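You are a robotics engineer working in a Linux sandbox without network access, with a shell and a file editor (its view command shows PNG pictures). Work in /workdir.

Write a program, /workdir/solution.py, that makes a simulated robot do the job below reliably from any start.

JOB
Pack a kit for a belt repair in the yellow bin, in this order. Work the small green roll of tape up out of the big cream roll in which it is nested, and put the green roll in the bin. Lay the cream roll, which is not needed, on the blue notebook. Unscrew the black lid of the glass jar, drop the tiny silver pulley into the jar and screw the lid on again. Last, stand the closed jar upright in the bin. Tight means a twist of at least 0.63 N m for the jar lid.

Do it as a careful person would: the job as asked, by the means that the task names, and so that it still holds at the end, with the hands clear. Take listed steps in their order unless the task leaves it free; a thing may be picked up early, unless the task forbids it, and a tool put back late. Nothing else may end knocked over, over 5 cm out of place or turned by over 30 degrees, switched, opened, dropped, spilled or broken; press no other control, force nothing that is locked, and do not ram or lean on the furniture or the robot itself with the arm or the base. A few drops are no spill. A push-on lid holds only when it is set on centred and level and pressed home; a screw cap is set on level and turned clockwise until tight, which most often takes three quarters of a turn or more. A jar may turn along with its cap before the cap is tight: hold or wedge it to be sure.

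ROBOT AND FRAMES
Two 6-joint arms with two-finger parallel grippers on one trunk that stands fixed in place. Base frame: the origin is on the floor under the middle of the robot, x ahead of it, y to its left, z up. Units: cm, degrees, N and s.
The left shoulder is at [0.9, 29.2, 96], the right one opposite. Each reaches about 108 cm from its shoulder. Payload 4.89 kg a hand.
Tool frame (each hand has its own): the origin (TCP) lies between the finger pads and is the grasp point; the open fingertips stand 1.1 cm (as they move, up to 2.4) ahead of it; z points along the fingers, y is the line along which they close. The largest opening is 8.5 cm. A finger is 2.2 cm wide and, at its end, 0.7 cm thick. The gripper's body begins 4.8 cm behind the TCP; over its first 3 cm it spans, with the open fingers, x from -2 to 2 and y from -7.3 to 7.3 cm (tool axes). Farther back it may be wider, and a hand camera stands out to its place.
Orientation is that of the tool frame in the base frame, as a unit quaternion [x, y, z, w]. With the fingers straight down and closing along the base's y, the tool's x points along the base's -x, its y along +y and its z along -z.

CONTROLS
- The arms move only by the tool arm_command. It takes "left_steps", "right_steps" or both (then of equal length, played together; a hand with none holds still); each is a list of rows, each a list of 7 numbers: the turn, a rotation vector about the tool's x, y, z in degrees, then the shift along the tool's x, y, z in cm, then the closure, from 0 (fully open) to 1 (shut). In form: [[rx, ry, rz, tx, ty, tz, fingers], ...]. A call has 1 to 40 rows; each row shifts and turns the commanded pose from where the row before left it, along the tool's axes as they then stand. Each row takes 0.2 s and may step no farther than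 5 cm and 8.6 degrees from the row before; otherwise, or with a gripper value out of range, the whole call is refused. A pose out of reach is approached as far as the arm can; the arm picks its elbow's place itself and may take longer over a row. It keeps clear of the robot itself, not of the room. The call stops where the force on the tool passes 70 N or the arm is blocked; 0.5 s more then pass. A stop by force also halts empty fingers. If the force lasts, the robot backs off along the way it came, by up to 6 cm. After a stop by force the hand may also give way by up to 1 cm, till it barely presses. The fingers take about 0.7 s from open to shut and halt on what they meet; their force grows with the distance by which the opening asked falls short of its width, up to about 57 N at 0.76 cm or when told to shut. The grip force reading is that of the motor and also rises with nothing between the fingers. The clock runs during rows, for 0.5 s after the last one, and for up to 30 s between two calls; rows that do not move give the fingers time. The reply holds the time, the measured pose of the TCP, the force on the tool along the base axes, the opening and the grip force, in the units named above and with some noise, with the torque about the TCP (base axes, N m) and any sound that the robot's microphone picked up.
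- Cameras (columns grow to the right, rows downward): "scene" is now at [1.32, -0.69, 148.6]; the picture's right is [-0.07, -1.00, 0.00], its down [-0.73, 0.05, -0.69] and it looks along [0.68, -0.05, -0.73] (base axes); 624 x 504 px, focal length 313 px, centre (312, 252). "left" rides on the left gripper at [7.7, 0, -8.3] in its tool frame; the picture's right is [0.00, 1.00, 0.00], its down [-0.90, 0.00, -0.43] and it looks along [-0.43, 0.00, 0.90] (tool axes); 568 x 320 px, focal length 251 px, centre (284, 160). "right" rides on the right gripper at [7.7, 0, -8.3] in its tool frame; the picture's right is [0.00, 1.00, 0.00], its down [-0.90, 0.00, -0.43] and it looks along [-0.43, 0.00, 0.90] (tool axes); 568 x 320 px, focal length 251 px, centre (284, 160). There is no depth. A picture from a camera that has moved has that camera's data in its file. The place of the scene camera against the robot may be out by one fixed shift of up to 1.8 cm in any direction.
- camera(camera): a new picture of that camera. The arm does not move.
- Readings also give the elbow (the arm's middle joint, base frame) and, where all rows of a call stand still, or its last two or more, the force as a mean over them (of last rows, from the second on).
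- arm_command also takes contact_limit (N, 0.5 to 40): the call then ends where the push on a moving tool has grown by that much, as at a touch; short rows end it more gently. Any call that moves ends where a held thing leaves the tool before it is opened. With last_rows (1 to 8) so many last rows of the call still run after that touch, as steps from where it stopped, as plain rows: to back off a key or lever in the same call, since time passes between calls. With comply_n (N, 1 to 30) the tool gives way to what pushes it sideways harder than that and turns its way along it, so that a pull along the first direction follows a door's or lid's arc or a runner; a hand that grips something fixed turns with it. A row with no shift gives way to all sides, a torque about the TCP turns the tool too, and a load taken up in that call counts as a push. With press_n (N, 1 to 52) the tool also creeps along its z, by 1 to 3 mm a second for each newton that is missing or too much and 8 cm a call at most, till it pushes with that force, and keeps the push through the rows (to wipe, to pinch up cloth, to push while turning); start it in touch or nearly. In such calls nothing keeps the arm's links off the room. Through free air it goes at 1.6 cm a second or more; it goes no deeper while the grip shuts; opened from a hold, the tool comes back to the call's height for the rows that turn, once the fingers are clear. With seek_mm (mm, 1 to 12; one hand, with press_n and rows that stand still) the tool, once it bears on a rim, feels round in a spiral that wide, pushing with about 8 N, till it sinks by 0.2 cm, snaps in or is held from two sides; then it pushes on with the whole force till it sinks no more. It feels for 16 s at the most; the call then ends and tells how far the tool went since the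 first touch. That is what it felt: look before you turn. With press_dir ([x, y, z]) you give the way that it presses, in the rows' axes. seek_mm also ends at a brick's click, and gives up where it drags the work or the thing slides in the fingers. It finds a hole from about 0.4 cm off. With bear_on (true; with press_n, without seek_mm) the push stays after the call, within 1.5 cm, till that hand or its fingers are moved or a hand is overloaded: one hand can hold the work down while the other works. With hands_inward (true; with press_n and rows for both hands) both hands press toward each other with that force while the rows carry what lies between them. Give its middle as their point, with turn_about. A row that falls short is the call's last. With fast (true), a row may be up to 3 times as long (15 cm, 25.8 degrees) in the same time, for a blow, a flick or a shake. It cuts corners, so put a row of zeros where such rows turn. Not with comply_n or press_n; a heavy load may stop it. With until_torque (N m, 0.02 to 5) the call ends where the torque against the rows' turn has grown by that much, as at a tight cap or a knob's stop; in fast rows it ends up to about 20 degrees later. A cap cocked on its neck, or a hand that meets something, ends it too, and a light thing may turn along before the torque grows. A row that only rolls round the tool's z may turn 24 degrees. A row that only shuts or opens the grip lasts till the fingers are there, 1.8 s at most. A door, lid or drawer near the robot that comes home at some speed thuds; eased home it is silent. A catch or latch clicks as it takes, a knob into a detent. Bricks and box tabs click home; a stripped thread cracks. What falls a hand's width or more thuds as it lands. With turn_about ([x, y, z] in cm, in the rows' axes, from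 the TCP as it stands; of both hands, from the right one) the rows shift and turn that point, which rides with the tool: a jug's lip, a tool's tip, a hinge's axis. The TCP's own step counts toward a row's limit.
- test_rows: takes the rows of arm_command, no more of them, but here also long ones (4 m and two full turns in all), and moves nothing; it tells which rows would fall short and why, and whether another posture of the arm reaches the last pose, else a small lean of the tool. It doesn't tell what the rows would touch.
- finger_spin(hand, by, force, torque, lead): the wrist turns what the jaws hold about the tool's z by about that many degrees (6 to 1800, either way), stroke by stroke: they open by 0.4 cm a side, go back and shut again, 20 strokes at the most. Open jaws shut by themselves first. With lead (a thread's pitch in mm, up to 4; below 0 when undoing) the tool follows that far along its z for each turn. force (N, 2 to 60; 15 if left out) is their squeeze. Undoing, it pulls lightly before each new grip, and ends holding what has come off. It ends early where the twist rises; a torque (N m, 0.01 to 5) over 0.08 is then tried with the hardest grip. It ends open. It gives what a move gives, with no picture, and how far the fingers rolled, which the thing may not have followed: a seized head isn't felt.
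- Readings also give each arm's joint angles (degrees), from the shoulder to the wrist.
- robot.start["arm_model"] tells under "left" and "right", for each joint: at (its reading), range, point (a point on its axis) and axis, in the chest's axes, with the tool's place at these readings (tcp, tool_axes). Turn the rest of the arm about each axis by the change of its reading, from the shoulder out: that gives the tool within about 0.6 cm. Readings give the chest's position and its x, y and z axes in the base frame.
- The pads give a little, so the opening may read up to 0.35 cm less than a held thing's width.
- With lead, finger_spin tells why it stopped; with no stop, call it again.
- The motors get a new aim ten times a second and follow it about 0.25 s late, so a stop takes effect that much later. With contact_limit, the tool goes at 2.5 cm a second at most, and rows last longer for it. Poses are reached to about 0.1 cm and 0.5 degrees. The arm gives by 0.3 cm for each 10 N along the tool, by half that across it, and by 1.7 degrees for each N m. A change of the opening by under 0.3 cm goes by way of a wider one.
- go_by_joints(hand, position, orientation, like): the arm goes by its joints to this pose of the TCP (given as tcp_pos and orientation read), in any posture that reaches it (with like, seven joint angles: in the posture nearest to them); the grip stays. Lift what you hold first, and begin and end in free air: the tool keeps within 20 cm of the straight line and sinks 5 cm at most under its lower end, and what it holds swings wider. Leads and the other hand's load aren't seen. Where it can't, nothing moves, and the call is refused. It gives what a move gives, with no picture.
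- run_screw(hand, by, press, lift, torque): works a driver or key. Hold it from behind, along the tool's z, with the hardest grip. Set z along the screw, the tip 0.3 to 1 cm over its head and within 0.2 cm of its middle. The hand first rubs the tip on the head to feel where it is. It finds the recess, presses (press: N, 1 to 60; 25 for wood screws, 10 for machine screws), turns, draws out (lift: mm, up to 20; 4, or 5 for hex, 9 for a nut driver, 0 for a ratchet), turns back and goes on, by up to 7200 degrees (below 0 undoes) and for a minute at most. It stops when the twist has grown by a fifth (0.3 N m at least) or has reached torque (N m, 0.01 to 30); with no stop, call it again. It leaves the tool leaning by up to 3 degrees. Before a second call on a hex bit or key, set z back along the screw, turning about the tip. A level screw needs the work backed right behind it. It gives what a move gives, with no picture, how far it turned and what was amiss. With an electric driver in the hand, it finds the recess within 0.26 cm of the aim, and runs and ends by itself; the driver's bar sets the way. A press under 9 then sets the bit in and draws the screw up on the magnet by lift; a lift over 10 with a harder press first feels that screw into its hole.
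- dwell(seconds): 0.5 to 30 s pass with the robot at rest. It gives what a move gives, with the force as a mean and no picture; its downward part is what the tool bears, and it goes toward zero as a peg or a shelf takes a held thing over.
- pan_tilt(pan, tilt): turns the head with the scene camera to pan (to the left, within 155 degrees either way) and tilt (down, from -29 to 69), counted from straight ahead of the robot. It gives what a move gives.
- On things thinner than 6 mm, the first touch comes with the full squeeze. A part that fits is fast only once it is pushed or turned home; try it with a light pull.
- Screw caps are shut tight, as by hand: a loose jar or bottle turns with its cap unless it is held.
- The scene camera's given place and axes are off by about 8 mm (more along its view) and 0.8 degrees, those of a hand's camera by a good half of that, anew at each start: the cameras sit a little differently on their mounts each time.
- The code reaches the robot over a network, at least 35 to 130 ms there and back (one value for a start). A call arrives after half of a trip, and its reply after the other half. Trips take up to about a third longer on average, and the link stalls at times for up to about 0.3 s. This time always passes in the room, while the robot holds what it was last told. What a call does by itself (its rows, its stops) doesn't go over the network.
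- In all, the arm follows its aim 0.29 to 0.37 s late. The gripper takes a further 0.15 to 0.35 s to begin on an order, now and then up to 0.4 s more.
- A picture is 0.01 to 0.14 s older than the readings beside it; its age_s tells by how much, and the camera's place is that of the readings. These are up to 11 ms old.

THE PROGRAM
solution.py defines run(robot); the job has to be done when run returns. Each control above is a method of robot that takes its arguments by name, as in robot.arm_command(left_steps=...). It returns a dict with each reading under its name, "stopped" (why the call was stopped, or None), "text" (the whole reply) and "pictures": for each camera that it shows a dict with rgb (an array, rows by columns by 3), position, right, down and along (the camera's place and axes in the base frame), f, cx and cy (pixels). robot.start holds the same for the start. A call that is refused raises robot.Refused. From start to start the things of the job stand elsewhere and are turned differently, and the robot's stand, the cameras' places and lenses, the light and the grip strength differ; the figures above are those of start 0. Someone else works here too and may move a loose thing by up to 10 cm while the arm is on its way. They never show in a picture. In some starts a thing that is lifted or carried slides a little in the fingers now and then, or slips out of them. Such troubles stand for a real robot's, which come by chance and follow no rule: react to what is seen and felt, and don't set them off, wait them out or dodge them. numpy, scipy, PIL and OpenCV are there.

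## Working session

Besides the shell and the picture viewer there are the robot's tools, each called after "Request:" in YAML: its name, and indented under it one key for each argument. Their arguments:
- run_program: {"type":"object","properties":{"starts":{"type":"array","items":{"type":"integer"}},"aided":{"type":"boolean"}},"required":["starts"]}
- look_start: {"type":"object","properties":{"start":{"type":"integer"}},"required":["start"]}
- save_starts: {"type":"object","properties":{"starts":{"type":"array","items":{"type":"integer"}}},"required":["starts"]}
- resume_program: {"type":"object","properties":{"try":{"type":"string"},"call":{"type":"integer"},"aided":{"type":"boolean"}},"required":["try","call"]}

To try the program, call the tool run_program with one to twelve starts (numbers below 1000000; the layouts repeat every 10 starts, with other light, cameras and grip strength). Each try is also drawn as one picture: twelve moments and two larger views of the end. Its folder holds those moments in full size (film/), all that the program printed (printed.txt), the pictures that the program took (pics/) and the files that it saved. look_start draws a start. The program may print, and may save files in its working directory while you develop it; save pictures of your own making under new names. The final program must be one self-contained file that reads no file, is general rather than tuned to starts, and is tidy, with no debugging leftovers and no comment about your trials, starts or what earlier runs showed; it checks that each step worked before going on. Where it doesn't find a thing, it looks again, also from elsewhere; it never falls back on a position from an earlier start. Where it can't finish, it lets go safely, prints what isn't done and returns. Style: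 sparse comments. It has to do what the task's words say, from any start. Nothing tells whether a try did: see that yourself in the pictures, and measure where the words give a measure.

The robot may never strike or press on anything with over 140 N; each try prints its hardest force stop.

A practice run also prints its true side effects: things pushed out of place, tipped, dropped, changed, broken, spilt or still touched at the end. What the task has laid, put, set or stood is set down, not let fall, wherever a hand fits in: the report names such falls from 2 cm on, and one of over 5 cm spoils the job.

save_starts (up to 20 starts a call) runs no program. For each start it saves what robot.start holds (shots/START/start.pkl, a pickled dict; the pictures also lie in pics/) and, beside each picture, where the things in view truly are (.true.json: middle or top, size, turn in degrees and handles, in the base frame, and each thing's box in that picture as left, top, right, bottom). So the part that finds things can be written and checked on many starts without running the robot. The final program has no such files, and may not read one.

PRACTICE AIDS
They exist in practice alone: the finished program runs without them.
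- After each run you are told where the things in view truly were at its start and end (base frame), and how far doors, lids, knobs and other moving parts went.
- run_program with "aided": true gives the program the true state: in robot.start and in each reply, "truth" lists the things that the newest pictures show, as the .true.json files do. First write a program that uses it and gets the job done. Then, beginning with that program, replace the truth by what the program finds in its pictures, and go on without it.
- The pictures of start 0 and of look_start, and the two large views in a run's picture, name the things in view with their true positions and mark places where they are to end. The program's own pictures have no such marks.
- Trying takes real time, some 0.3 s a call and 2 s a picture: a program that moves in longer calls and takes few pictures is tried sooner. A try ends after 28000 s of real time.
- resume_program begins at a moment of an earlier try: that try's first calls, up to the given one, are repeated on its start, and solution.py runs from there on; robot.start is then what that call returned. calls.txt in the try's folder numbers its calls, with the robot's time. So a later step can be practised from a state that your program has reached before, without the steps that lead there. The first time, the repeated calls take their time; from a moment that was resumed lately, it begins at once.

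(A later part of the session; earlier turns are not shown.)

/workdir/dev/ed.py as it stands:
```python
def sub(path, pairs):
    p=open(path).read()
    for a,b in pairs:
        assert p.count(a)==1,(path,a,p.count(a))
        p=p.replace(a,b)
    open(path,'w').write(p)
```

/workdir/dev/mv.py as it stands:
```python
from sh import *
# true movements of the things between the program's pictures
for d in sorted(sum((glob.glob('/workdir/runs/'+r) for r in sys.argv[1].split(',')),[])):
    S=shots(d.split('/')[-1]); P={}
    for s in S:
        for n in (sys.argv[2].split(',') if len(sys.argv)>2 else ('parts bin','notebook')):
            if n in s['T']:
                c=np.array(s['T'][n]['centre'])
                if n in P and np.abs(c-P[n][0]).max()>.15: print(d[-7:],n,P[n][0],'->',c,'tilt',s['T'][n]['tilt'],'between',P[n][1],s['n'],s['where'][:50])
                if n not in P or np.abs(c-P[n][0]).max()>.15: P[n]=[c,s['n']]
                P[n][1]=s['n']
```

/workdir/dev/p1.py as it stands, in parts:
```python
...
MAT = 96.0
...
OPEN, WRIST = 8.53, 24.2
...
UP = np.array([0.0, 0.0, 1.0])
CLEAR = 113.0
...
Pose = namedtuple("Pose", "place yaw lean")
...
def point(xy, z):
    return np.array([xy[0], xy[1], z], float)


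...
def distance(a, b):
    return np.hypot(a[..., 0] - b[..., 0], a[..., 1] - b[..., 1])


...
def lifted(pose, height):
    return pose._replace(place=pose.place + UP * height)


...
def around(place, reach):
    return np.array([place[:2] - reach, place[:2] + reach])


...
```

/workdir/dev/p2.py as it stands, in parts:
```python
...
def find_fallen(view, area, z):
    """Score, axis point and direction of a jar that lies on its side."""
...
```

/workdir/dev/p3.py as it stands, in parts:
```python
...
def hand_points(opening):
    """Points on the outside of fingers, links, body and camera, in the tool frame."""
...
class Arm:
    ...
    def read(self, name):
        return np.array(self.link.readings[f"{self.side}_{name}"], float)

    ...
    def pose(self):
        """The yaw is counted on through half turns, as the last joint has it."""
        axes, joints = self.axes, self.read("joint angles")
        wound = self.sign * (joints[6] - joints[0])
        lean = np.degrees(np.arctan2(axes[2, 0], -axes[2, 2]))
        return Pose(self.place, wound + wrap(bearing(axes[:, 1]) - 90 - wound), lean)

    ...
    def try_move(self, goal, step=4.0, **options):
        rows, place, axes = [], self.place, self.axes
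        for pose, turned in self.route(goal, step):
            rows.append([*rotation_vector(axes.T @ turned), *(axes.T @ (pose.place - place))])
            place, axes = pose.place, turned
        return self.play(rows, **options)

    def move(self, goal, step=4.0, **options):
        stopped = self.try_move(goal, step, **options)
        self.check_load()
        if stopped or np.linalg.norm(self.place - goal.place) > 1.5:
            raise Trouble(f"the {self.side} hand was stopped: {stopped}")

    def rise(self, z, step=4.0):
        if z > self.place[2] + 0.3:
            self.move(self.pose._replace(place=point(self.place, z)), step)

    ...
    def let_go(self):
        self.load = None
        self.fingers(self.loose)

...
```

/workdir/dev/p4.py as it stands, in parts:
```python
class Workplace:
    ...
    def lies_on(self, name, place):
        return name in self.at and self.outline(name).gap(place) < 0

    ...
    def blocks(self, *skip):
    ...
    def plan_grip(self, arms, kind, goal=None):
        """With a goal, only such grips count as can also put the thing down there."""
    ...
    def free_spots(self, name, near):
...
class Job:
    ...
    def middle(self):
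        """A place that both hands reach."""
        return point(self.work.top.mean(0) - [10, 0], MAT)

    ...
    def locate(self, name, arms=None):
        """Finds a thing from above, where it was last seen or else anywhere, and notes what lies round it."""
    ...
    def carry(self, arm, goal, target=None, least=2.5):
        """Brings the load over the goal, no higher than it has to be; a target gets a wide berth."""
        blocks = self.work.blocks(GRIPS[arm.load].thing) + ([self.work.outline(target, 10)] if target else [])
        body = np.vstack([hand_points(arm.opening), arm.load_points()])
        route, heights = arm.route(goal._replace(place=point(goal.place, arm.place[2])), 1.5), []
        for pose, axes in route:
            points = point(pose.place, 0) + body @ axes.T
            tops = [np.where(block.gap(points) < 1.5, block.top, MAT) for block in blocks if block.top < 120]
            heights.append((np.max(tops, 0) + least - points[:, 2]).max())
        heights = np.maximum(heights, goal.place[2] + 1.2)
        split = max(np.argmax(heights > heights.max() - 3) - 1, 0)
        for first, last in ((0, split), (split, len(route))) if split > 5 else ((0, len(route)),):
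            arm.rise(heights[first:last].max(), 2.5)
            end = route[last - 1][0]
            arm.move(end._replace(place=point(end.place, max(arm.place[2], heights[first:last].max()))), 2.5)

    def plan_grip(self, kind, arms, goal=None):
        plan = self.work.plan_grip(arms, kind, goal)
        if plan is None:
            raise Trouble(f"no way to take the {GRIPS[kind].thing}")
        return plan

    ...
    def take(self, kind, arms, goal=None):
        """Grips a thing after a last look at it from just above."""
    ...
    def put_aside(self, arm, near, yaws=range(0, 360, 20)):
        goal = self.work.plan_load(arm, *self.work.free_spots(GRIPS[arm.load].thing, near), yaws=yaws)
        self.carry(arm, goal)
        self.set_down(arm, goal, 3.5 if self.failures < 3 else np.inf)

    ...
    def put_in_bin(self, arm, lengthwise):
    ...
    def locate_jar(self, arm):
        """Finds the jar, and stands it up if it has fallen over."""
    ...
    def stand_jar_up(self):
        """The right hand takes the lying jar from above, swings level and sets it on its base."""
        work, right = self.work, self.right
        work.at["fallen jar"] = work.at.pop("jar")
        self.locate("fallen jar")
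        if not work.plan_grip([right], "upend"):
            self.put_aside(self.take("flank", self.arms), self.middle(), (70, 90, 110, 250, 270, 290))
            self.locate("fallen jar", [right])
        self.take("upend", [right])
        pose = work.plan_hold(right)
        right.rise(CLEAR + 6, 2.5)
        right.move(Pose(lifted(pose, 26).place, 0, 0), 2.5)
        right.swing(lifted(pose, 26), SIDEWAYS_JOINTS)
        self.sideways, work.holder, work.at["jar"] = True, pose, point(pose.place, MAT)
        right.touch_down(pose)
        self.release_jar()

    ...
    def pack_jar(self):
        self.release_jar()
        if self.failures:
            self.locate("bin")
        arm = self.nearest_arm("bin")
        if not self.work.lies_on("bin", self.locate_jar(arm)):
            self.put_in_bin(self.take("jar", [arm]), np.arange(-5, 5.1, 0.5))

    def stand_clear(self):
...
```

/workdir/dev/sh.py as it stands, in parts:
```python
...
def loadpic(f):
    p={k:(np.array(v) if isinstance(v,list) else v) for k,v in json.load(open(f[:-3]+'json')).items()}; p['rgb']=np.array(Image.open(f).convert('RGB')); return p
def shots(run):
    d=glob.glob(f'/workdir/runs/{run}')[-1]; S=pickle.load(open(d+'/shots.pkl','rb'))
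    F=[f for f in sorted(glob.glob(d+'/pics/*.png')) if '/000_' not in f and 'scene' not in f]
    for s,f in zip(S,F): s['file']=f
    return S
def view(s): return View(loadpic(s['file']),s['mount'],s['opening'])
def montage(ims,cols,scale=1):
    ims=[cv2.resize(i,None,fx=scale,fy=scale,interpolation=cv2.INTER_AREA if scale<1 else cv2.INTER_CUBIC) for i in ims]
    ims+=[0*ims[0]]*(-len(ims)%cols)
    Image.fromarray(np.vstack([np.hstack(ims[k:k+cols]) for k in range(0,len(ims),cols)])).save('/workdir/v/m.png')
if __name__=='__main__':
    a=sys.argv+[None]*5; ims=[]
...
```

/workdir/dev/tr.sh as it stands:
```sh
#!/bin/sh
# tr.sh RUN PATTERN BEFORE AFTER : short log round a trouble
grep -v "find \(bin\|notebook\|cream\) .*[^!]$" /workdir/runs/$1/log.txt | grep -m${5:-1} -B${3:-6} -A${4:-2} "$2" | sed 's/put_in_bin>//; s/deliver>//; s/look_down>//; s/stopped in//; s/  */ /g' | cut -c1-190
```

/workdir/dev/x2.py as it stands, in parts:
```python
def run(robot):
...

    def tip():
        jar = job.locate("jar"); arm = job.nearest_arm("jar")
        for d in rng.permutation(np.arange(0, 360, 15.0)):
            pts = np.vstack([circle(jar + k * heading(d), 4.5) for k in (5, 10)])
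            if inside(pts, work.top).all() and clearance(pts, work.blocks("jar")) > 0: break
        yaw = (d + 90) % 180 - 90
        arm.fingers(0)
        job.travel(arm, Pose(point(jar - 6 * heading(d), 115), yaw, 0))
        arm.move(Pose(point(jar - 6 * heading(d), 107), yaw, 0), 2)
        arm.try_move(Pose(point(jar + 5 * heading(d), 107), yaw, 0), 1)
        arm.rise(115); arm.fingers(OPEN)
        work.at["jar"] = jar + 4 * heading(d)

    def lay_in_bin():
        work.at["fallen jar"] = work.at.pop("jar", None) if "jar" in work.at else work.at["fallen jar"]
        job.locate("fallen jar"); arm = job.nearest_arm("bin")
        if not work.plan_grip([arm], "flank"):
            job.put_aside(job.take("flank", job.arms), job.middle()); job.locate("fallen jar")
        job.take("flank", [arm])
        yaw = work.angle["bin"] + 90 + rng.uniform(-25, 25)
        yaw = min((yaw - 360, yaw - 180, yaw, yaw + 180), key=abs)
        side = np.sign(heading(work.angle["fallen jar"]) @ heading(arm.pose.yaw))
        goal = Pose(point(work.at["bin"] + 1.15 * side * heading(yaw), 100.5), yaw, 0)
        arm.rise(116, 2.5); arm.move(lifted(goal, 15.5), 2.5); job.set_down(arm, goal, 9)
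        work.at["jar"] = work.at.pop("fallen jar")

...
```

Request:
run_program:
  starts: [0,1,3,7]
  aided: true

```text
start 0: the program ran to its end; ended at 177 s after 73 calls; force stops 0; side effects: none; picture: runs/021_start0/film.png
truly, at the start (base frame, cm): insulating tape middle [53.8, 8.0, 96.9], turned 180.0 degrees; parts bin middle [53.6, -18.5, 102.2], turned -128.0 degrees; masking tape middle [45.0, 5.0, 97.2], turned 180.0 degrees; notebook middle [72.2, 12.7, 96.6], turned -105.0 degrees; wash jar middle [44.8, 22.1, 100.9], turned -156.0 degrees; belt pulley middle [50.6, 13.0, 96.8], turned 81.0 degrees; motor bin top [53.6, -18.5, 96.4], turned -128.0 degrees; jar lid middle [44.8, 22.1, 105.4], turned -156.0 degrees
truly, at the end (base frame, cm): insulating tape middle [53.8, 8.0, 96.9], turned 180.0 degrees; parts bin middle [53.6, -18.5, 102.2], turned -128.0 degrees; masking tape middle [45.0, 5.0, 97.2], turned 180.0 degrees; notebook middle [72.2, 12.7, 96.6], turned -105.0 degrees; wash jar middle [50.7, -16.5, 101.3], turned -154.0 degrees; belt pulley middle [50.6, 13.0, 96.8], turned 81.0 degrees; motor bin top [53.6, -18.5, 96.4], turned -128.0 degrees; jar lid middle [50.7, -16.5, 105.8], turned -154.0 degrees
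truly, parts that move: top tool chest drawer slides from 0 (shut) to 375 (open) mm: 0 at the start, 0 to 0 on the way, 0 at the end; second tool chest drawer slides from 0 (shut) to 375 (open) mm: 0 at the start, 0 to 0 on the way, 0 at the end; third tool chest drawer slides from 0 (shut) to 375 (open) mm: 0 at the start, 0 to 0 on the way, 0 at the end
tip True
pack True

start 1: the program ran to its end; ended at 435 s after 123 calls; force stops 0; side effects: none; picture: runs/021_start1/film.png
truly, at the start (base frame, cm): insulating tape middle [52.0, 1.3, 96.9], turned 180.0 degrees; parts bin middle [60.8, -23.1, 102.2], turned -170.0 degrees; masking tape middle [52.0, 1.3, 97.2], turned 180.0 degrees; notebook middle [69.9, 4.9, 96.6], turned -28.0 degrees; wash jar middle [46.2, 15.3, 100.9], turned -47.0 degrees; belt pulley middle [69.2, 20.4, 96.8], turned -27.0 degrees; jar lid middle [46.2, 15.3, 105.4], turned -47.0 degrees
truly, at the end (base frame, cm): insulating tape middle [52.0, 1.3, 96.9], turned 180.0 degrees; parts bin middle [60.8, -23.1, 102.2], turned -170.0 degrees; masking tape middle [52.0, 1.3, 97.2], turned 180.0 degrees; notebook middle [69.9, 4.9, 96.6], turned -28.0 degrees; wash jar middle [60.4, -22.2, 101.3], turned -83.0 degrees; belt pulley middle [69.2, 20.4, 96.8], turned -27.0 degrees; motor bin top [60.8, -23.1, 96.4], turned -170.0 degrees; jar lid middle [60.4, -22.2, 105.8], turned -83.0 degrees
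truly, parts that move: top tool chest drawer slides from 0 (shut) to 375 (open) mm: 0 at the start, 0 to 0 on the way, 0 at the end; second tool chest drawer slides from 0 (shut) to 375 (open) mm: 0 at the start, 0 to 0 on the way, 0 at the end; third tool chest drawer slides from 0 (shut) to 375 (open) mm: 0 at the start, 0 to 0 on the way, 0 at the end
tip True
Trouble: the fallen jar is not in sight
Trouble: the fallen jar is not in sight
Trouble: the fallen jar is not in sight
lay in bin False
pack True

start 3: the program ran to its end; ended at 164 s after 69 calls; force stops 0; side effects: none; picture: runs/021_start3/film.png
truly, at the start (base frame, cm): insulating tape middle [57.0, 14.1, 96.9], turned 180.0 degrees; parts bin middle [67.9, -12.6, 102.2], turned 115.0 degrees; masking tape middle [57.0, 14.1, 97.2], turned 180.0 degrees; notebook middle [80.0, 27.1, 96.6], turned -53.0 degrees; wash jar middle [49.7, 34.2, 100.9], turned 164.0 degrees; belt pulley middle [67.7, 15.7, 96.8], turned 109.0 degrees; motor bin top [67.9, -12.6, 96.4], turned 115.0 degrees; jar lid middle [49.7, 34.2, 105.4], turned 164.0 degrees
truly, at the end (base frame, cm): insulating tape middle [57.0, 14.1, 96.9], turned 180.0 degrees; parts bin middle [67.9, -12.6, 102.2], turned 115.0 degrees; masking tape middle [57.0, 14.1, 97.2], turned 180.0 degrees; notebook middle [80.0, 27.1, 96.6], turned -53.0 degrees; wash jar middle [54.4, 26.1, 100.9], turned 161.0 degrees; belt pulley middle [67.7, 15.7, 96.8], turned 109.0 degrees; jar lid middle [54.4, 26.1, 105.4], turned 161.0 degrees
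truly, parts that move: top tool chest drawer slides from 0 (shut) to 375 (open) mm: 0 at the start, 0 to 0 on the way, 0 at the end; second tool chest drawer slides from 0 (shut) to 375 (open) mm: 0 at the start, 0 to 0 on the way, 0 at the end
tip True
Trouble: no way to take the jar
Trouble: no way to take the jar
Trouble: no way to take the jar
Trouble: no way to take the jar
pack False

start 7: the program ran to its end; ended at 255 s after 98 calls; force stops 0; side effects: none; picture: runs/021_start7/film.png
truly, at the start (base frame, cm): insulating tape middle [52.0, -0.6, 96.9], turned -180.0 degrees; parts bin middle [60.5, -22.9, 102.2], turned 98.0 degrees; masking tape middle [52.0, -0.6, 97.2], turned -180.0 degrees; notebook middle [72.4, 2.3, 96.6], turned -148.0 degrees; wash jar middle [60.2, 19.3, 100.9], turned 15.0 degrees; belt pulley middle [49.1, 16.1, 96.8], turned -77.0 degrees; motor bin top [60.5, -22.9, 96.4], turned 98.0 degrees; jar lid middle [60.2, 19.3, 105.4], turned 15.0 degrees; top tool chest drawer middle [51.7, -10.0, 87.2], slid to 0.0 (shut 0.0, open 37.5)
truly, at the end (base frame, cm): insulating tape middle [52.0, -0.6, 96.9], turned -180.0 degrees; parts bin middle [60.5, -22.9, 102.2], turned 98.0 degrees; masking tape middle [52.0, -0.6, 97.2], turned -180.0 degrees; notebook middle [72.4, 2.3, 96.6], turned -148.0 degrees; wash jar middle [59.5, -22.9, 101.3], turned -104.0 degrees; belt pulley middle [44.5, 15.0, 96.8], turned -77.0 degrees; motor bin top [60.5, -22.9, 96.4], turned 98.0 degrees; jar lid middle [59.5, -22.9, 105.8], turned -104.0 degrees
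truly, parts that move: top tool chest drawer slides from 0 (shut) to 375 (open) mm: 0 at the start, 0 to 0 on the way, 0 at the end; second tool chest drawer slides from 0 (shut) to 375 (open) mm: 0 at the start, 0 to 0 on the way, 0 at the end; third tool chest drawer slides from 0 (shut) to 375 (open) mm: 0 at the start, 0 to 0 on the way, 0 at the end
tip True
Trouble: the jar left the fingers
Trouble: the jar left the fingers
pack True
```

```bash
cd /workdir/dev && ./tr.sh 021_start7 "TROUBLE the jar left" 9 3 2; python3 mv.py 021_start7 'wash jar,belt pulley'; ./tr.sh 021_start0 "set_down" 14 3;  ./tr.sh 021_start1 "set_down" 14 3
```

```text
52 pack_jar>locate_jar>locate>look_down PIC right
 find jar [51.02 16.47 96. ] err [-0.08 -0.03] 
53 131s pack_jar>take>travel r [ 51.16 16.48 113.01] F [1.0, -0.9, -0.3] w 8.5 g 0.0 
54 pack_jar>take PIC right
 find jar near [51.1 16.54 96. ] err [-0. 0.04] 
55 136s pack_jar>take>close_in>feel_to r [ 51.12 16.58 104.6 ] F [-0.2, -0.3, 0.0] w 8.5 g 0.1 
56 139s pack_jar>take>close_in r [ 51.13 16.54 102.31] F [-1.0, -0.5, -0.1] w 8.5 g 0.1 
57 142s pack_jar>take>fingers r [ 51.13 16.54 102.23] F [-0.4, -0.5, 0.2] w 7.7 g 54.2 
58 145s pack_jar>carry>rise r [ 51.18 16.55 109.28] F [-0.1, 0.3, 19.8] w 1.95 g 43.6 row 7 (right hand): the held thing left the tool 
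TROUBLE the jar left the fingers
59 148s recover>withdraw>let_go>fingers r [ 51.25 16.45 109.71] F [0.2, -0.7, 0.0] w 8.51 g 0.1 
60 150s recover>withdraw>rise r [ 51.18 16.52 111.69] F [0.0, -0.3, 1.0] w 8.51 g 0.1 
61 153s pack_jar>locate>travel>rise r [ 51.24 16.54 113.01] F [0.3, -0.1, -0.4] w 8.51 g 0.1 
--
65 pack_jar>locate_jar>locate>look_down PIC right
 find jar [51.51 15.8 96. ] err [-0.09 0.1 ] 
66 169s pack_jar>take>travel r [ 51.66 15.85 112.87] F [-0.1, 0.6, 0.3] w 8.51 g 0.1 
67 pack_jar>take PIC right
 find jar near [51.61 15.77 96. ] err [0.01 0.07] 
68 174s pack_jar>take>close_in>feel_to r [ 51.62 15.77 104.72] F [-0.5, -0.1, -0.8] w 8.51 g 0.0 
69 177s pack_jar>take>close_in r [ 51.68 15.7 102.26] F [-0.4, -0.3, -0.6] w 8.51 g 0.0 
70 179s pack_jar>take>fingers r [ 51.66 15.71 102.3 ] F [-0.7, -0.5, -0.2] w 7.95 g 54.3 
71 182s pack_jar>carry>rise r [ 51.59 15.74 108.52] F [-0.1, -0.3, 5.6] w 0.0 g 29.9 row 7 (right hand): the held thing left the tool 
TROUBLE the jar left the fingers
72 185s recover>withdraw>let_go>fingers r [ 51.58 15.73 108.48] F [-0.1, -0.3, 0.0] w 8.51 g 0.0 
73 187s recover>withdraw>rise r [ 51.53 15.78 112.76] F [1.0, -0.1, 0.0] w 8.51 g 0.1 
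74 192s pack_jar>locate>travel r [ 63.62 -28.06 122.4 ] F [-0.8, -0.3, 0.0] w 8.51 g 0.1 
_start7 wash jar [ 60.2  19.3 100.9] -> [ 51.1  16.5 100.9] tilt 0 between 41 52 pack_jar>locate_jar>locate>look_down
_start7 belt pulley [49.1 16.1 96.8] -> [46.6 15.4 96.8] tilt 0 between 41 52 pack_jar>locate_jar>locate>look_down
_start7 wash jar [ 51.1  16.5 100.9] -> [ 51.6  15.7 100.9] tilt 0 between 54 63 pack_jar>locate>look_down
_start7 belt pulley [46.6 15.4 96.8] -> [44.5 15.  96.8] tilt 0 between 54 63 pack_jar>locate>look_down
_start7 wash jar [ 51.6  15.7 100.9] -> [ 50.7  16.7 100.9] tilt 0 between 67 75 pack_jar>locate>look_down
_start7 wash jar [ 50.7  16.7 100.9] -> [ 59.5 -23.  116. ] tilt 1 between 79 88 pack_jar>put_in_bin>deliver>watch
_start7 wash jar [ 59.5 -23.  116. ] -> [ 59.5 -22.9 101.3] tilt 0 between 89 96 pack_jar>put_in_bin>locate>look_down
53 127s pack_jar>take>travel r [ 54.24 21.72 112.82] F [-0.3, -1.1, 0.1] w 8.52 g 0.1 
54 pack_jar>take PIC right
 find jar near [54.21 21.82 96. ] err [-0.09 0.02] 
55 132s pack_jar>take>close_in>feel_to r [ 54.19 21.87 104.81] F [-0.2, -0.4, -0.3] w 8.52 g 0.0 
56 135s pack_jar>take>close_in r [ 54.33 21.79 102.12] F [0.3, 0.9, -0.1] w 8.52 g 0.2 
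57 137s pack_jar>take>fingers r [ 54.31 21.79 102.16] F [-0.7, 0.4, -0.8] w 7.88 g 55.9 
58 140s pack_jar>carry>rise r [ 54.25 21.77 107.22] F [-0.8, -0.5, -2.3] w 7.88 g 55.6 
59 143s pack_jar>carry r [ 53.42 11.13 107.11] F [0.2, 0.5, -1.9] w 7.88 g 55.4 
60 145s pack_jar>carry>rise r [ 53.4 11.15 117.07] F [-0.1, 0.3, -1.6] w 7.88 g 55.6 
61 149s pack_jar>carry r [ 50.52 -16.45 117.56] F [-0.1, -0.4, -1.1] w 7.88 g 55.2 
62 151s pack_jar>watch>park l [ 29.75 33.29 136.29] F [0.1, -0.2, -0.6] w 8.52 g 0.0 
63 pack_jar>watch PIC right
64 pack_jar>watch PIC left
65 154s pack_jar>carry r [ 50.71 -16.47 117.54] F [0.0, 0.4, -1.7] w 7.88 g 55.3 
66 161s pack_jar>set_down>touch_down r [ 50.51 -16.47 103.6 ] F [-0.3, 0.0, -2.1] w 7.88 g 55.0 
67 164s pack_jar>set_down>touch_down r [ 50.69 -16.47 102.56] F [-0.3, 0.0, -1.6] w 7.88 g 55.9 row 12 (right hand): touch 
68 165s pack_jar>set_down>withdraw>let_go>fingers r [ 50.7 -16.47 102.56] F [-0.2, 0.6, -1.0] w 8.51 g 0.0 
69 168s pack_jar>set_down>withdraw>rise r [ 50.6 -16.37 113.01] F [0.9, 0.2, -0.9] w 8.51 g 0.0 
103 383s pack_jar>take>travel r [ 54.89 12.58 113.07] F [0.5, -0.4, -0.1] w 8.51 g 0.0 
104 pack_jar>take PIC right
 find jar near [55.02 12.75 96. ] err [-0.08 0.05] 
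105 388s pack_jar>take>close_in>feel_to r [ 55.07 12.79 104.77] F [1.0, -0.7, 0.2] w 8.51 g 0.1 
106 391s pack_jar>take>close_in r [ 55.05 12.8 102.12] F [0.6, 0.7, 0.6] w 8.51 g 0.0 
107 393s pack_jar>take>fingers r [ 55.05 12.79 102.14] F [0.4, -0.6, -0.7] w 7.95 g 44.0 
108 396s pack_jar>carry>rise r [ 54.99 12.75 108.73] F [-0.1, -0.6, -2.4] w 7.95 g 44.4 
109 399s pack_jar>carry r [ 56.16 5.26 108.59] F [-0.1, 0.8, -1.8] w 7.95 g 44.4 
110 401s pack_jar>carry>rise r [ 56.15 5.26 117.19] F [1.1, -0.6, -2.2] w 7.95 g 44.3 
111 405s pack_jar>carry r [ 60.17 -19.93 117.2 ] F [0.1, 0.6, -2.2] w 7.95 g 44.1 
112 407s pack_jar>watch>park l [ 30.02 33.32 136.14] F [-0.4, -0.3, -0.4] w 8.52 g 0.1 
113 pack_jar>watch PIC right
114 pack_jar>watch PIC left
115 410s pack_jar>carry r [ 60.61 -22.16 117.29] F [0.1, 1.2, -3.1] w 7.95 g 44.0 
116 417s pack_jar>set_down>touch_down r [ 60.48 -22.07 103.5 ] F [0.3, -0.1, -2.3] w 7.95 g 44.0 
117 420s pack_jar>set_down>touch_down r [ 60.48 -22.23 102.53] F [0.4, -0.9, -1.8] w 7.95 g 44.2 row 13 (right hand): touch 
118 421s pack_jar>set_down>withdraw>let_go>fingers r [ 60.48 -22.23 102.55] F [-0.5, -0.6, 0.6] w 8.53 g 0.1 
119 424s pack_jar>set_down>withdraw>rise r [ 60.45 -22.25 113.06] F [-0.5, 0.3, 0.6] w 8.53 g 0.1 
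```

```bash
cd /workdir/runs && python3 - <<'E'
import glob,re,collections
R=collections.defaultdict(list)
for f in sorted(glob.glob('0[12][0-9]_*/log.txt')):
    if int(f[:3])<14: continue
    prev={}
    for l in open(f):
        m=re.match(r'(\d+) (\d+)s (\S*) ?([lr]) \[\s*(\S+)\s+(\S+)\s+([\d.]+)\s*\] F \[(.*?)\] w (\S+) g (\S+)(.*)',l)
        if not m: continue
        side=m[4]; z=float(m[7]); w=float(m[9]); g=float(m[10])
        if side in prev and 'take>fingers' in prev[side][3] and prev[side][1]>.5 and 'rise' in m[3]:
            w0=prev[side][1]; kind='body' if w0>7.5 else 'lid/cap' if w0>6 else m[3].split('>')[0]
            lost=w<.3
            R[kind].append(('X' if lost else '')+'%d'%round(z-prev[side][0]))
        prev[side]=(z,w,g,m[3])
for k,v in R.items(): print(k,len(v),' '.join(sorted(v,key=lambda s:int(s.strip('X')))))
E
```

```text
pack_green 53 3 3 3 3 4 4 4 4 4 5 5 5 5 5 5 5 5 5 5 11 14 14 14 14 14 14 14 14 14 14 14 14 14 14 14 15 15 15 15 15 15 15 15 15 15 15 15 15 15 15 15 15 15
recover 1 7
lay_cream 39 2 2 2 2 2 2 2 2 2 2 X2 2 3 3 3 3 3 4 4 4 4 4 4 4 4 4 4 4 4 4 4 4 5 6 7 X7 7 7 8
drop_pulley 33 11 11 11 11 11 11 11 11 11 11 11 11 11 11 12 12 12 13 13 13 13 13 13 13 13 13 13 13 13 13 13 13 13
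lid/cap 60 1 1 1 1 1 1 1 1 1 1 1 2 2 2 2 2 3 3 3 3 3 4 11 11 11 11 11 11 11 11 11 11 11 11 11 11 12 12 12 13 13 13 13 13 13 13 13 13 13 13 13 13 13 13 13 14 14 14 X15 X15
body 41 2 2 2 2 2 2 2 2 2 2 2 2 2 3 3 4 4 4 4 4 5 5 5 5 6 6 6 X6 6 X7 7 7 X10 14 X14 14 14 15 15 15 15
```

```bash
cd /workdir/dev && cat > /tmp/e.py <<'E'
from ed import sub
sub('p3.py',[('''            self.move(self.pose._replace(place=point(self.place, z)), step)''','''            self.move(self.pose._replace(place=point(self.place, z)), 1.5 if self.load else step)''')])
sub('p4.py',[('arm.rise(heights[first:last].max(), 2.5)','arm.rise(heights[first:last].max())'),
('right.rise(CLEAR + 6, 2.5)','right.rise(CLEAR + 6)'),
('''        if not self.work.lies_on("bin", self.locate_jar(arm)):
            self.put_in_bin(self.take("jar", [arm]), np.arange(-5, 5.1, 0.5))
''','''        if self.work.lies_on("bin", self.locate_jar(arm)) and self.failures > 2:
            return
        if not self.work.plan_grip([arm], "jar"):
            self.put_aside(self.take("jar", self.arms), self.middle())
        self.put_in_bin(self.take("jar", [arm]), np.arange(-5, 5.1, 0.5))
''')])
sub('x2.py',[(open('x2.py').read().split('    def tip():\n')[1].split('\n    def lay_in_bin')[0],'''        job.locate("jar")
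        arm = job.take("cap", job.arms)
        spots, merit = work.free_spots("fallen jar", point(work.top.mean(0) + rng.uniform(-15, 15, 2) * [0.4, 1] - [6, 0], MAT))
        lean = rng.choice([-52, 52])
        for _ in range(30):
            plan = work.plan([(arm, arm.foot_at, lean)], spots + UP * 5.5, hand_points(OPEN), work.blocks(), merit, [rng.uniform(-70, 70)])
            if plan: break
        goal = plan[1]
        arm.rise(121); arm.move(Pose(point(goal.place, 121), goal.yaw, 0), 2); arm.move(lifted(goal, 8), 2)
        arm.try_move(lifted(goal, -5), 1, contact_limit=4)
        work.at["jar"] = point(arm.place, MAT)
        arm.let_go(); arm.move(lifted(arm.pose, 14)); arm.move(arm.pose._replace(lean=0))
''')])
E
PYTHONPATH=. python3 /tmp/e.py; cat p1.py p2.py p3.py p4.py dbg.py x2.py > ../solution.py; python3 -m py_compile ../solution.py
```

```text
(no output)
```

Request:
run_program:
  starts: [0,1,3,7]
  aided: true

```text
start 0: the program ran to its end; ended at 539 s after 191 calls; force stops 0; side effects: jar tipped; picture: runs/022_start0/film.png
truly, at the start (base frame, cm): insulating tape middle [53.8, 8.0, 96.9], turned 180.0 degrees; parts bin middle [53.6, -18.5, 102.2], turned -128.0 degrees; masking tape middle [45.0, 5.0, 97.2], turned 180.0 degrees; notebook middle [72.2, 12.7, 96.6], turned -105.0 degrees; wash jar middle [44.8, 22.1, 100.9], turned -156.0 degrees; belt pulley middle [50.6, 13.0, 96.8], turned 81.0 degrees; motor bin top [53.6, -18.5, 96.4], turned -128.0 degrees; jar lid middle [44.8, 22.1, 105.4], turned -156.0 degrees
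truly, at the end (base frame, cm): insulating tape middle [53.8, 8.0, 96.9], turned 180.0 degrees; parts bin middle [53.6, -18.5, 102.2], turned -128.0 degrees; masking tape middle [45.0, 5.0, 97.2], turned 180.0 degrees; notebook middle [72.2, 12.7, 96.6], turned -105.0 degrees; wash jar middle [64.4, -10.1, 100.0], turned -87.0 degrees; belt pulley middle [50.6, 13.0, 96.8], turned 81.0 degrees; motor bin top [53.6, -18.5, 96.4], turned -128.0 degrees
truly, parts that move: top tool chest drawer slides from 0 (shut) to 375 (open) mm: 0 at the start, 0 to 0 on the way, 0 at the end; second tool chest drawer slides from 0 (shut) to 375 (open) mm: 0 at the start, 0 to 0 on the way, 0 at the end; third tool chest drawer slides from 0 (shut) to 375 (open) mm: 0 at the start, 0 to 0 on the way, 0 at the end; fourth tool chest drawer slides from 0 (shut) to 375 (open) mm: 0 at the start, 0 to 0 on the way, 0 at the end
tip True
Trouble: the right hand was stopped: None
Trouble: the right hand was stopped: None
Trouble: the right hand was stopped: None
Trouble: the fallen jar left the fingers
pack False
Trouble: the fallen jar left the fingers

start 1: the program ran to its end; ended at 699 s after 213 calls; force stops 0; side effects: jar tipped; picture: runs/022_start1/film.png
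truly, at the start (base frame, cm): insulating tape middle [52.0, 1.3, 96.9], turned 180.0 degrees; parts bin middle [60.8, -23.1, 102.2], turned -170.0 degrees; masking tape middle [52.0, 1.3, 97.2], turned 180.0 degrees; notebook middle [69.9, 4.9, 96.6], turned -28.0 degrees; wash jar middle [46.2, 15.3, 100.9], turned -47.0 degrees; belt pulley middle [69.2, 20.4, 96.8], turned -27.0 degrees; jar lid middle [46.2, 15.3, 105.4], turned -47.0 degrees
truly, at the end (base frame, cm): insulating tape middle [52.0, 1.3, 96.9], turned 180.0 degrees; parts bin middle [60.8, -23.1, 102.2], turned -170.0 degrees; masking tape middle [52.0, 1.3, 97.2], turned 180.0 degrees; notebook middle [69.9, 4.9, 96.6], turned -28.0 degrees; wash jar middle [65.4, -5.9, 99.9], turned -119.0 degrees; belt pulley middle [69.2, 20.4, 96.8], turned -27.0 degrees
truly, parts that move: top tool chest drawer slides from 0 (shut) to 375 (open) mm: 0 at the start, 0 to 0 on the way, 0 at the end; second tool chest drawer slides from 0 (shut) to 375 (open) mm: 0 at the start, 0 to 0 on the way, 0 at the end; third tool chest drawer slides from 0 (shut) to 375 (open) mm: 0 at the start, 0 to 0 on the way, 0 at the end
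tip True
Trouble: the fallen jar is not in sight
Trouble: the fallen jar is not in sight
Trouble: the fallen jar is not in sight
Trouble: the fallen jar is not in sight
pack False

start 3: the program ran to its end; ended at 1124 s after 322 calls; force stops 0; side effects: jar tipped; jar is still touched; picture: runs/022_start3/film.png
truly, at the start (base frame, cm): insulating tape middle [57.0, 14.1, 96.9], turned 180.0 degrees; parts bin middle [67.9, -12.6, 102.2], turned 115.0 degrees; masking tape middle [57.0, 14.1, 97.2], turned 180.0 degrees; notebook middle [80.0, 27.1, 96.6], turned -53.0 degrees; wash jar middle [49.7, 34.2, 100.9], turned 164.0 degrees; belt pulley middle [67.7, 15.7, 96.8], turned 109.0 degrees; motor bin top [67.9, -12.6, 96.4], turned 115.0 degrees; jar lid middle [49.7, 34.2, 105.4], turned 164.0 degrees
truly, at the end (base frame, cm): insulating tape middle [57.0, 14.1, 96.9], turned 180.0 degrees; parts bin middle [67.9, -12.6, 102.2], turned 115.0 degrees; masking tape middle [57.0, 14.1, 97.2], turned 180.0 degrees; notebook middle [80.0, 27.1, 96.6], turned -53.0 degrees; wash jar middle [31.8, -32.8, 136.3], turned 146.0 degrees; belt pulley middle [67.7, 15.7, 96.8], turned 109.0 degrees; motor bin top [67.9, -12.6, 96.4], turned 115.0 degrees; jar lid middle [28.8, -36.1, 135.9], turned 146.0 degrees
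truly, parts that move: top tool chest drawer slides from 0 (shut) to 375 (open) mm: 0 at the start, 0 to 0 on the way, 0 at the end; second tool chest drawer slides from 0 (shut) to 375 (open) mm: 0 at the start, 0 to 0 on the way, 0 at the end; third tool chest drawer slides from 0 (shut) to 375 (open) mm: 0 at the start, 0 to 0 on the way, 0 at the end; fourth tool chest drawer slides from 0 (shut) to 375 (open) mm: 0 at the start, 0 to 0 on the way, 0 at the end
tip True
Trouble: the fallen jar is not in sight
Trouble: the fallen jar is not in sight
Trouble: the fallen jar is not in sight
lay in bin False
Trouble: the fallen jar is not in sight
Trouble: no way to take the fallen jar
Trouble: the right arm did not swing round: go_by_joints was refused: it found no way there; nothing moved
Trouble: the right arm did not swing round: go_by_joints was refused: it found no way there; nothing moved
pack False

start 7: the program ran to its end; ended at 340 s after 122 calls; force stops 0; side effects: none; picture: runs/022_start7/film.png
truly, at the start (base frame, cm): insulating tape middle [52.0, -0.6, 96.9], turned -180.0 degrees; parts bin middle [60.5, -22.9, 102.2], turned 98.0 degrees; masking tape middle [52.0, -0.6, 97.2], turned -180.0 degrees; notebook middle [72.4, 2.3, 96.6], turned -148.0 degrees; wash jar middle [60.2, 19.3, 100.9], turned 15.0 degrees; belt pulley middle [49.1, 16.1, 96.8], turned -77.0 degrees; motor bin top [60.5, -22.9, 96.4], turned 98.0 degrees; jar lid middle [60.2, 19.3, 105.4], turned 15.0 degrees; top tool chest drawer middle [51.7, -10.0, 87.2], slid to 0.0 (shut 0.0, open 37.5)
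truly, at the end (base frame, cm): insulating tape middle [52.0, -0.6, 96.9], turned 180.0 degrees; parts bin middle [60.5, -23.4, 102.2], turned 99.0 degrees; masking tape middle [51.9, -0.4, 97.2], turned 180.0 degrees; notebook middle [72.4, 2.3, 96.6], turned -148.0 degrees; wash jar middle [59.5, -23.6, 101.3], turned -101.0 degrees; belt pulley middle [49.1, 16.1, 96.8], turned -77.0 degrees; motor bin top [60.5, -23.4, 96.4], turned 99.0 degrees; jar lid middle [59.5, -23.6, 105.8], turned -101.0 degrees
truly, parts that move: top tool chest drawer slides from 0 (shut) to 375 (open) mm: 0 at the start, 0 to 0 on the way, 0 at the end; second tool chest drawer slides from 0 (shut) to 375 (open) mm: 0 at the start, 0 to 0 on the way, 0 at the end; third tool chest drawer slides from 0 (shut) to 375 (open) mm: 0 at the start, 0 to 0 on the way, 0 at the end; fourth tool chest drawer slides from 0 (shut) to 375 (open) mm: 0 at the start, 0 to 0 on the way, 0 at the end
tip True
lay in bin True
Trouble: the fallen jar left the fingers
pack True
```

```bash
cd /workdir/dev && ./tr.sh 022_start0 "TROUBLE the right hand" 9 1 1; echo; ./tr.sh 022_start0 "TROUBLE the fallen" 5 0 2; echo; ./tr.sh 022_start3 "go_by_joints" 6 0 1; echo; ./tr.sh 022_start7 "TROUBLE the fallen" 6 0 1;  grep "stand_jar_up" ../runs/022_start7/log.txt | tail -16 | sed 's/pack_jar>locate_jar>//; s/  */ /g' | cut -c1-150; python3 mv.py 022_start0,022_start1,022_start3,022_start7 'wash jar' | cut -c1-130
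```

```text
 find fallen jar [62.13 -2.32 96. ] err [ 0.53 -1.32] !!! 
101 277s pack_jar>locate_jar>stand_jar_up>take>travel r [ 62.16 -2.42 113.05] F [0.1, 0.0, 0.4] w 8.52 g 0.2 
102 pack_jar>locate_jar>stand_jar_up>take PIC right
 find fallen jar near [62.08 -2.17 96. ] err [ 0.48 -1.17] !!! 
103 284s pack_jar>locate_jar>stand_jar_up>take>close_in>feel_to r [ 62.12 -2.25 102.63] F [0.0, 0.4, 0.2] w 8.52 g 0.0 
104 287s pack_jar>locate_jar>stand_jar_up>take>close_in r [62.09 -2.29 99.99] F [0.1, 0.3, -0.9] w 8.52 g 0.0 
105 289s pack_jar>locate_jar>stand_jar_up>take>fingers r [ 62.18 -2.32 100.02] F [-0.6, -0.2, -0.4] w 7.72 g 56.1 
106 294s pack_jar>locate_jar>stand_jar_up>rise r [ 62.2 -2.31 119.03] F [-0.1, 0.4, -1.9] w 7.72 g 56.3 
107 297s pack_jar>locate_jar>stand_jar_up r [ 49.18 17.06 125.7 ] F [0.7, -0.5, -2.0] w 7.72 g 55.9 {'right hand out of reach, approached as far as the arm can': 'row 14 (row 14: joint 3 at 
TROUBLE the right hand was stopped: None
108 recover PIC right

183 519s pack_jar>locate_jar>stand_jar_up>take>close_in>feel_to r [ 62.94 -2.24 102.56] F [0.0, 0.1, 0.5] w 8.54 g 0.0 
184 520s pack_jar>locate_jar>stand_jar_up>take>close_in>settle r [ 62.83 -2.26 102.52] F [0.3, -0.4, -0.4] w 8.54 g 0.0 
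185 524s pack_jar>locate_jar>stand_jar_up>take>close_in r [ 62.8 -2.14 100.14] F [-0.5, -0.7, -0.2] w 8.54 g 0.0 
186 526s pack_jar>locate_jar>stand_jar_up>take>fingers r [ 62.79 -2.13 100.18] F [-0.7, 0.5, 0.8] w 7.76 g 55.1 
187 529s pack_jar>locate_jar>stand_jar_up>rise r [ 62.85 -2.12 109.36] F [-0.4, -0.5, 0.2] w 0.0 g 19.0 row 9 (right hand): the held thing left the tool 
TROUBLE the fallen jar left the fingers
188 531s stand_clear>park>rise r [ 62.69 -2.15 113.05] F [0.4, -0.1, 0.9] w 0.0 g 42.8 
TROUBLE the fallen jar left the fingers

266 970s pack_jar>locate_jar>stand_jar_up>take>close_in>feel_to r [ 55.05 -0.51 102.52] F [-0.3, -0.4, 0.6] w 8.54 g 0.1 
267 972s pack_jar>locate_jar>stand_jar_up>take>close_in>settle r [ 55.12 -0.49 102.52] F [-0.2, 0.2, -0.3] w 8.54 g 0.0 
268 975s pack_jar>locate_jar>stand_jar_up>take>close_in r [ 55.18 -0.49 100.11] F [-0.4, -0.8, 0.5] w 8.54 g 0.1 
269 977s pack_jar>locate_jar>stand_jar_up>take>fingers r [ 55.18 -0.49 100.13] F [-0.4, -0.1, 2.5] w 7.93 g 56.5 
270 982s pack_jar>locate_jar>stand_jar_up>rise r [ 55.21 -0.52 118.99] F [-0.2, 0.9, -1.6] w 7.93 g 56.6 
271 986s pack_jar>locate_jar>stand_jar_up r [ 49.97 -2.85 127.99] F [0.1, 0.0, -1.2] w 7.93 g 56.5 
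TROUBLE go_by_joints was refused: it found no way there; nothing moved

91 255s pack_jar>locate_jar>stand_jar_up>take>close_in>feel_to r [ 60.54 -24.29 102.93] F [-0.2, -0.5, -0.3] w 8.52 g 0.0 
92 257s pack_jar>locate_jar>stand_jar_up>take>close_in>settle r [ 60.65 -24.45 102.96] F [0.2, 0.3, -0.8] w 8.52 g 0.0 
93 260s pack_jar>locate_jar>stand_jar_up>take>close_in r [ 60.59 -24.41 100.43] F [-0.2, -0.8, 0.5] w 8.52 g 0.0 
94 262s pack_jar>locate_jar>stand_jar_up>take>fingers r [ 60.58 -24.42 100.44] F [0.2, -0.8, 0.6] w 7.71 g 54.5 
95 267s pack_jar>locate_jar>stand_jar_up>rise r [ 60.51 -24.43 118.97] F [0.3, 0.3, -1.7] w 7.71 g 54.5 
96 270s pack_jar>locate_jar>stand_jar_up r [ 50.68 -2.86 124.7 ] F [0.0, -0.8, 0.2] w 0.01 g 34.4 row 15 (right hand): the held thing left the tool {'heard': 'thud'}
TROUBLE the fallen jar left the fingers
87 236s stand_jar_up>locate>look_down>travel r [ 63.12 -29.26 122.32] F [0.9, 0.3, -0.1] w 8.52 g 0.0 
88 stand_jar_up>locate>look_down PIC right
89 248s stand_jar_up>take>travel r [ 60.61 -24.65 113.03] F [-0.7, 0.2, -0.2] w 8.52 g 0.1 
90 stand_jar_up>take PIC right
91 255s stand_jar_up>take>close_in>feel_to r [ 60.54 -24.29 102.93] F [-0.2, -0.5, -0.3] w 8.52 g 0.0 
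92 257s stand_jar_up>take>close_in>settle r [ 60.65 -24.45 102.96] F [0.2, 0.3, -0.8] w 8.52 g 0.0 
93 260s stand_jar_up>take>close_in r [ 60.59 -24.41 100.43] F [-0.2, -0.8, 0.5] w 8.52 g 0.0 
94 262s stand_jar_up>take>fingers r [ 60.58 -24.42 100.44] F [0.2, -0.8, 0.6] w 7.71 g 54.5 
95 267s stand_jar_up>rise r [ 60.51 -24.43 118.97] F [0.3, 0.3, -1.7] w 7.71 g 54.5 
96 270s stand_jar_up r [ 50.68 -2.86 124.7 ] F [0.0, -0.8, 0.2] w 0.01 g 34.4 stopped in row 15 (right hand): the held thing left the tool {'heard': '
_start0 wash jar [ 44.8  22.1 100.9] -> [ 54.9  22.9 100. ] tilt 89 between 43 59 pack_jar>locate_jar>locate>look_down
_start0 wash jar [ 54.9  22.9 100. ] -> [ 61.6  -1.  100. ] tilt 89 between 86 100 pack_jar>locate_jar>stand_jar_up>locate>look_do
_start0 wash jar [ 61.6  -1.  100. ] -> [ 50.3  17.6 125.5] tilt 83 between 102 108 recover
_start0 wash jar [ 50.3  17.6 125.5] -> [ 50.3  18.  125.4] tilt 84 between 108 110 recover
_start0 wash jar [ 50.3  18.  125.4] -> [ 63.9  -1.9 100. ] tilt 89 between 110 117 pack_jar>locate>look_down
_start0 wash jar [ 63.9  -1.9 100. ] -> [ 50.8  17.  125.3] tilt 84 between 143 149 recover
_start0 wash jar [ 50.8  17.  125.3] -> [ 64.4  -2.2 100. ] tilt 89 between 149 156 pack_jar>locate>look_down
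_start1 wash jar [ 46.2  15.3 100.9] -> [65.4 -5.9 99.9] tilt 91 between 43 60 pack_jar>locate_jar>locate>look_down
_start3 wash jar [ 49.7  34.2 100.9] -> [ 60.5  27.9 100. ] tilt 89 between 43 57 lay_in_bin>locate>look_down
_start3 wash jar [ 60.5  27.9 100. ] -> [ 50.7   0.6 100. ] tilt 89 between 206 221 pack_jar>locate_jar>stand_jar_up>locate>look_d
_start3 wash jar [ 50.7   0.6 100. ] -> [ 54.7  -1.9 100. ] tilt 89 between 251 263 pack_jar>locate_jar>stand_jar_up>locate>look_d
_start3 wash jar [ 54.7  -1.9 100. ] -> [ 51.4  -2.9 127.7] tilt 85 between 265 276 recover
_start3 wash jar [ 51.4  -2.9 127.7] -> [ 54.2   0.5 100. ] tilt 89 between 276 283 pack_jar>locate>look_down
_start7 wash jar [ 60.2  19.3 100.9] -> [ 53.   10.1 100. ] tilt 89 between 43 56 lay_in_bin>locate>look_down
_start7 wash jar [ 53.   10.1 100. ] -> [ 60.8 -23.  100.3] tilt 90 between 61 72 pack_jar>locate_jar>locate>look_down
_start7 wash jar [ 60.8 -23.  100.3] -> [ 55.9 -12.3 100.9] tilt 0 between 90 99 pack_jar>locate>look_down
_start7 wash jar [ 55.9 -12.3 100.9] -> [ 59.8 -23.4 116.1] tilt 1 between 105 112 pack_jar>put_in_bin>deliver>watch
_start7 wash jar [ 59.8 -23.4 116.1] -> [ 59.5 -23.6 101.3] tilt 0 between 113 120 pack_jar>put_in_bin>locate>look_down
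```

```bash
cd /workdir/dev && cat > /tmp/a.py <<'E'
exec(open('sh.py').read().split('if __name__')[0])
ims=[]
for run in ('022_start1','022_start3'):
    S=[s for s in shots(run) if ('stand_jar_up' in s['where'] or 'lay_in' in s['where'])]
    S=[s for s in S if distance(view(s).origin,np.array(s['T']['wash jar']['centre']))<14][:3]
    for s in S:
        v=view(s); sc,p,a=find_fallen(v,around(v.origin,14),MAT+4.2)
        print(run,s['n'],sc,p,a,s['T']['wash jar']['centre'],s['T'].get('jar lid',{}).get('centre'))
        im=(255*(loadpic(s['file'])['rgb']/255.)**.7).astype(np.uint8)
        cv2.putText(im,'%s %d'%(run[-2:],s['n']),(3,12),0,.4,(255,255,0)); ims.append(im)
montage(ims,3,1)
E
python3 /tmp/a.py
```

```text
022_start1 76 0.5313614367366247 [ 53.8    1.33 100.2 ] 88.5 [65.4, -5.9, 99.9] [61.4, -3.7, 99.8]
022_start1 78 0.5361418910331645 [ 53.72   1.3  100.2 ] 97.0 [65.4, -5.9, 99.9] [61.4, -3.7, 99.8]
022_start1 84 0.506959090457718 [ 52.95   0.77 100.2 ] 138.5 [65.4, -5.9, 99.9] [61.4, -3.7, 99.8]
022_start3 57 0.49370530655756395 [ 58.33  15.41 100.2 ] 311.5 [60.5, 27.9, 100.0] [65.0, 27.5, 100.0]
022_start3 59 0.5253879029943591 [ 56.69  14.25 100.2 ] 186.0 [60.5, 27.9, 100.0] [65.0, 27.5, 100.0]
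022_start3 61 0.46790312482797264 [ 56.39  13.71 100.2 ] 178.5 [60.5, 27.9, 100.0] [65.0, 27.5, 100.0]
```

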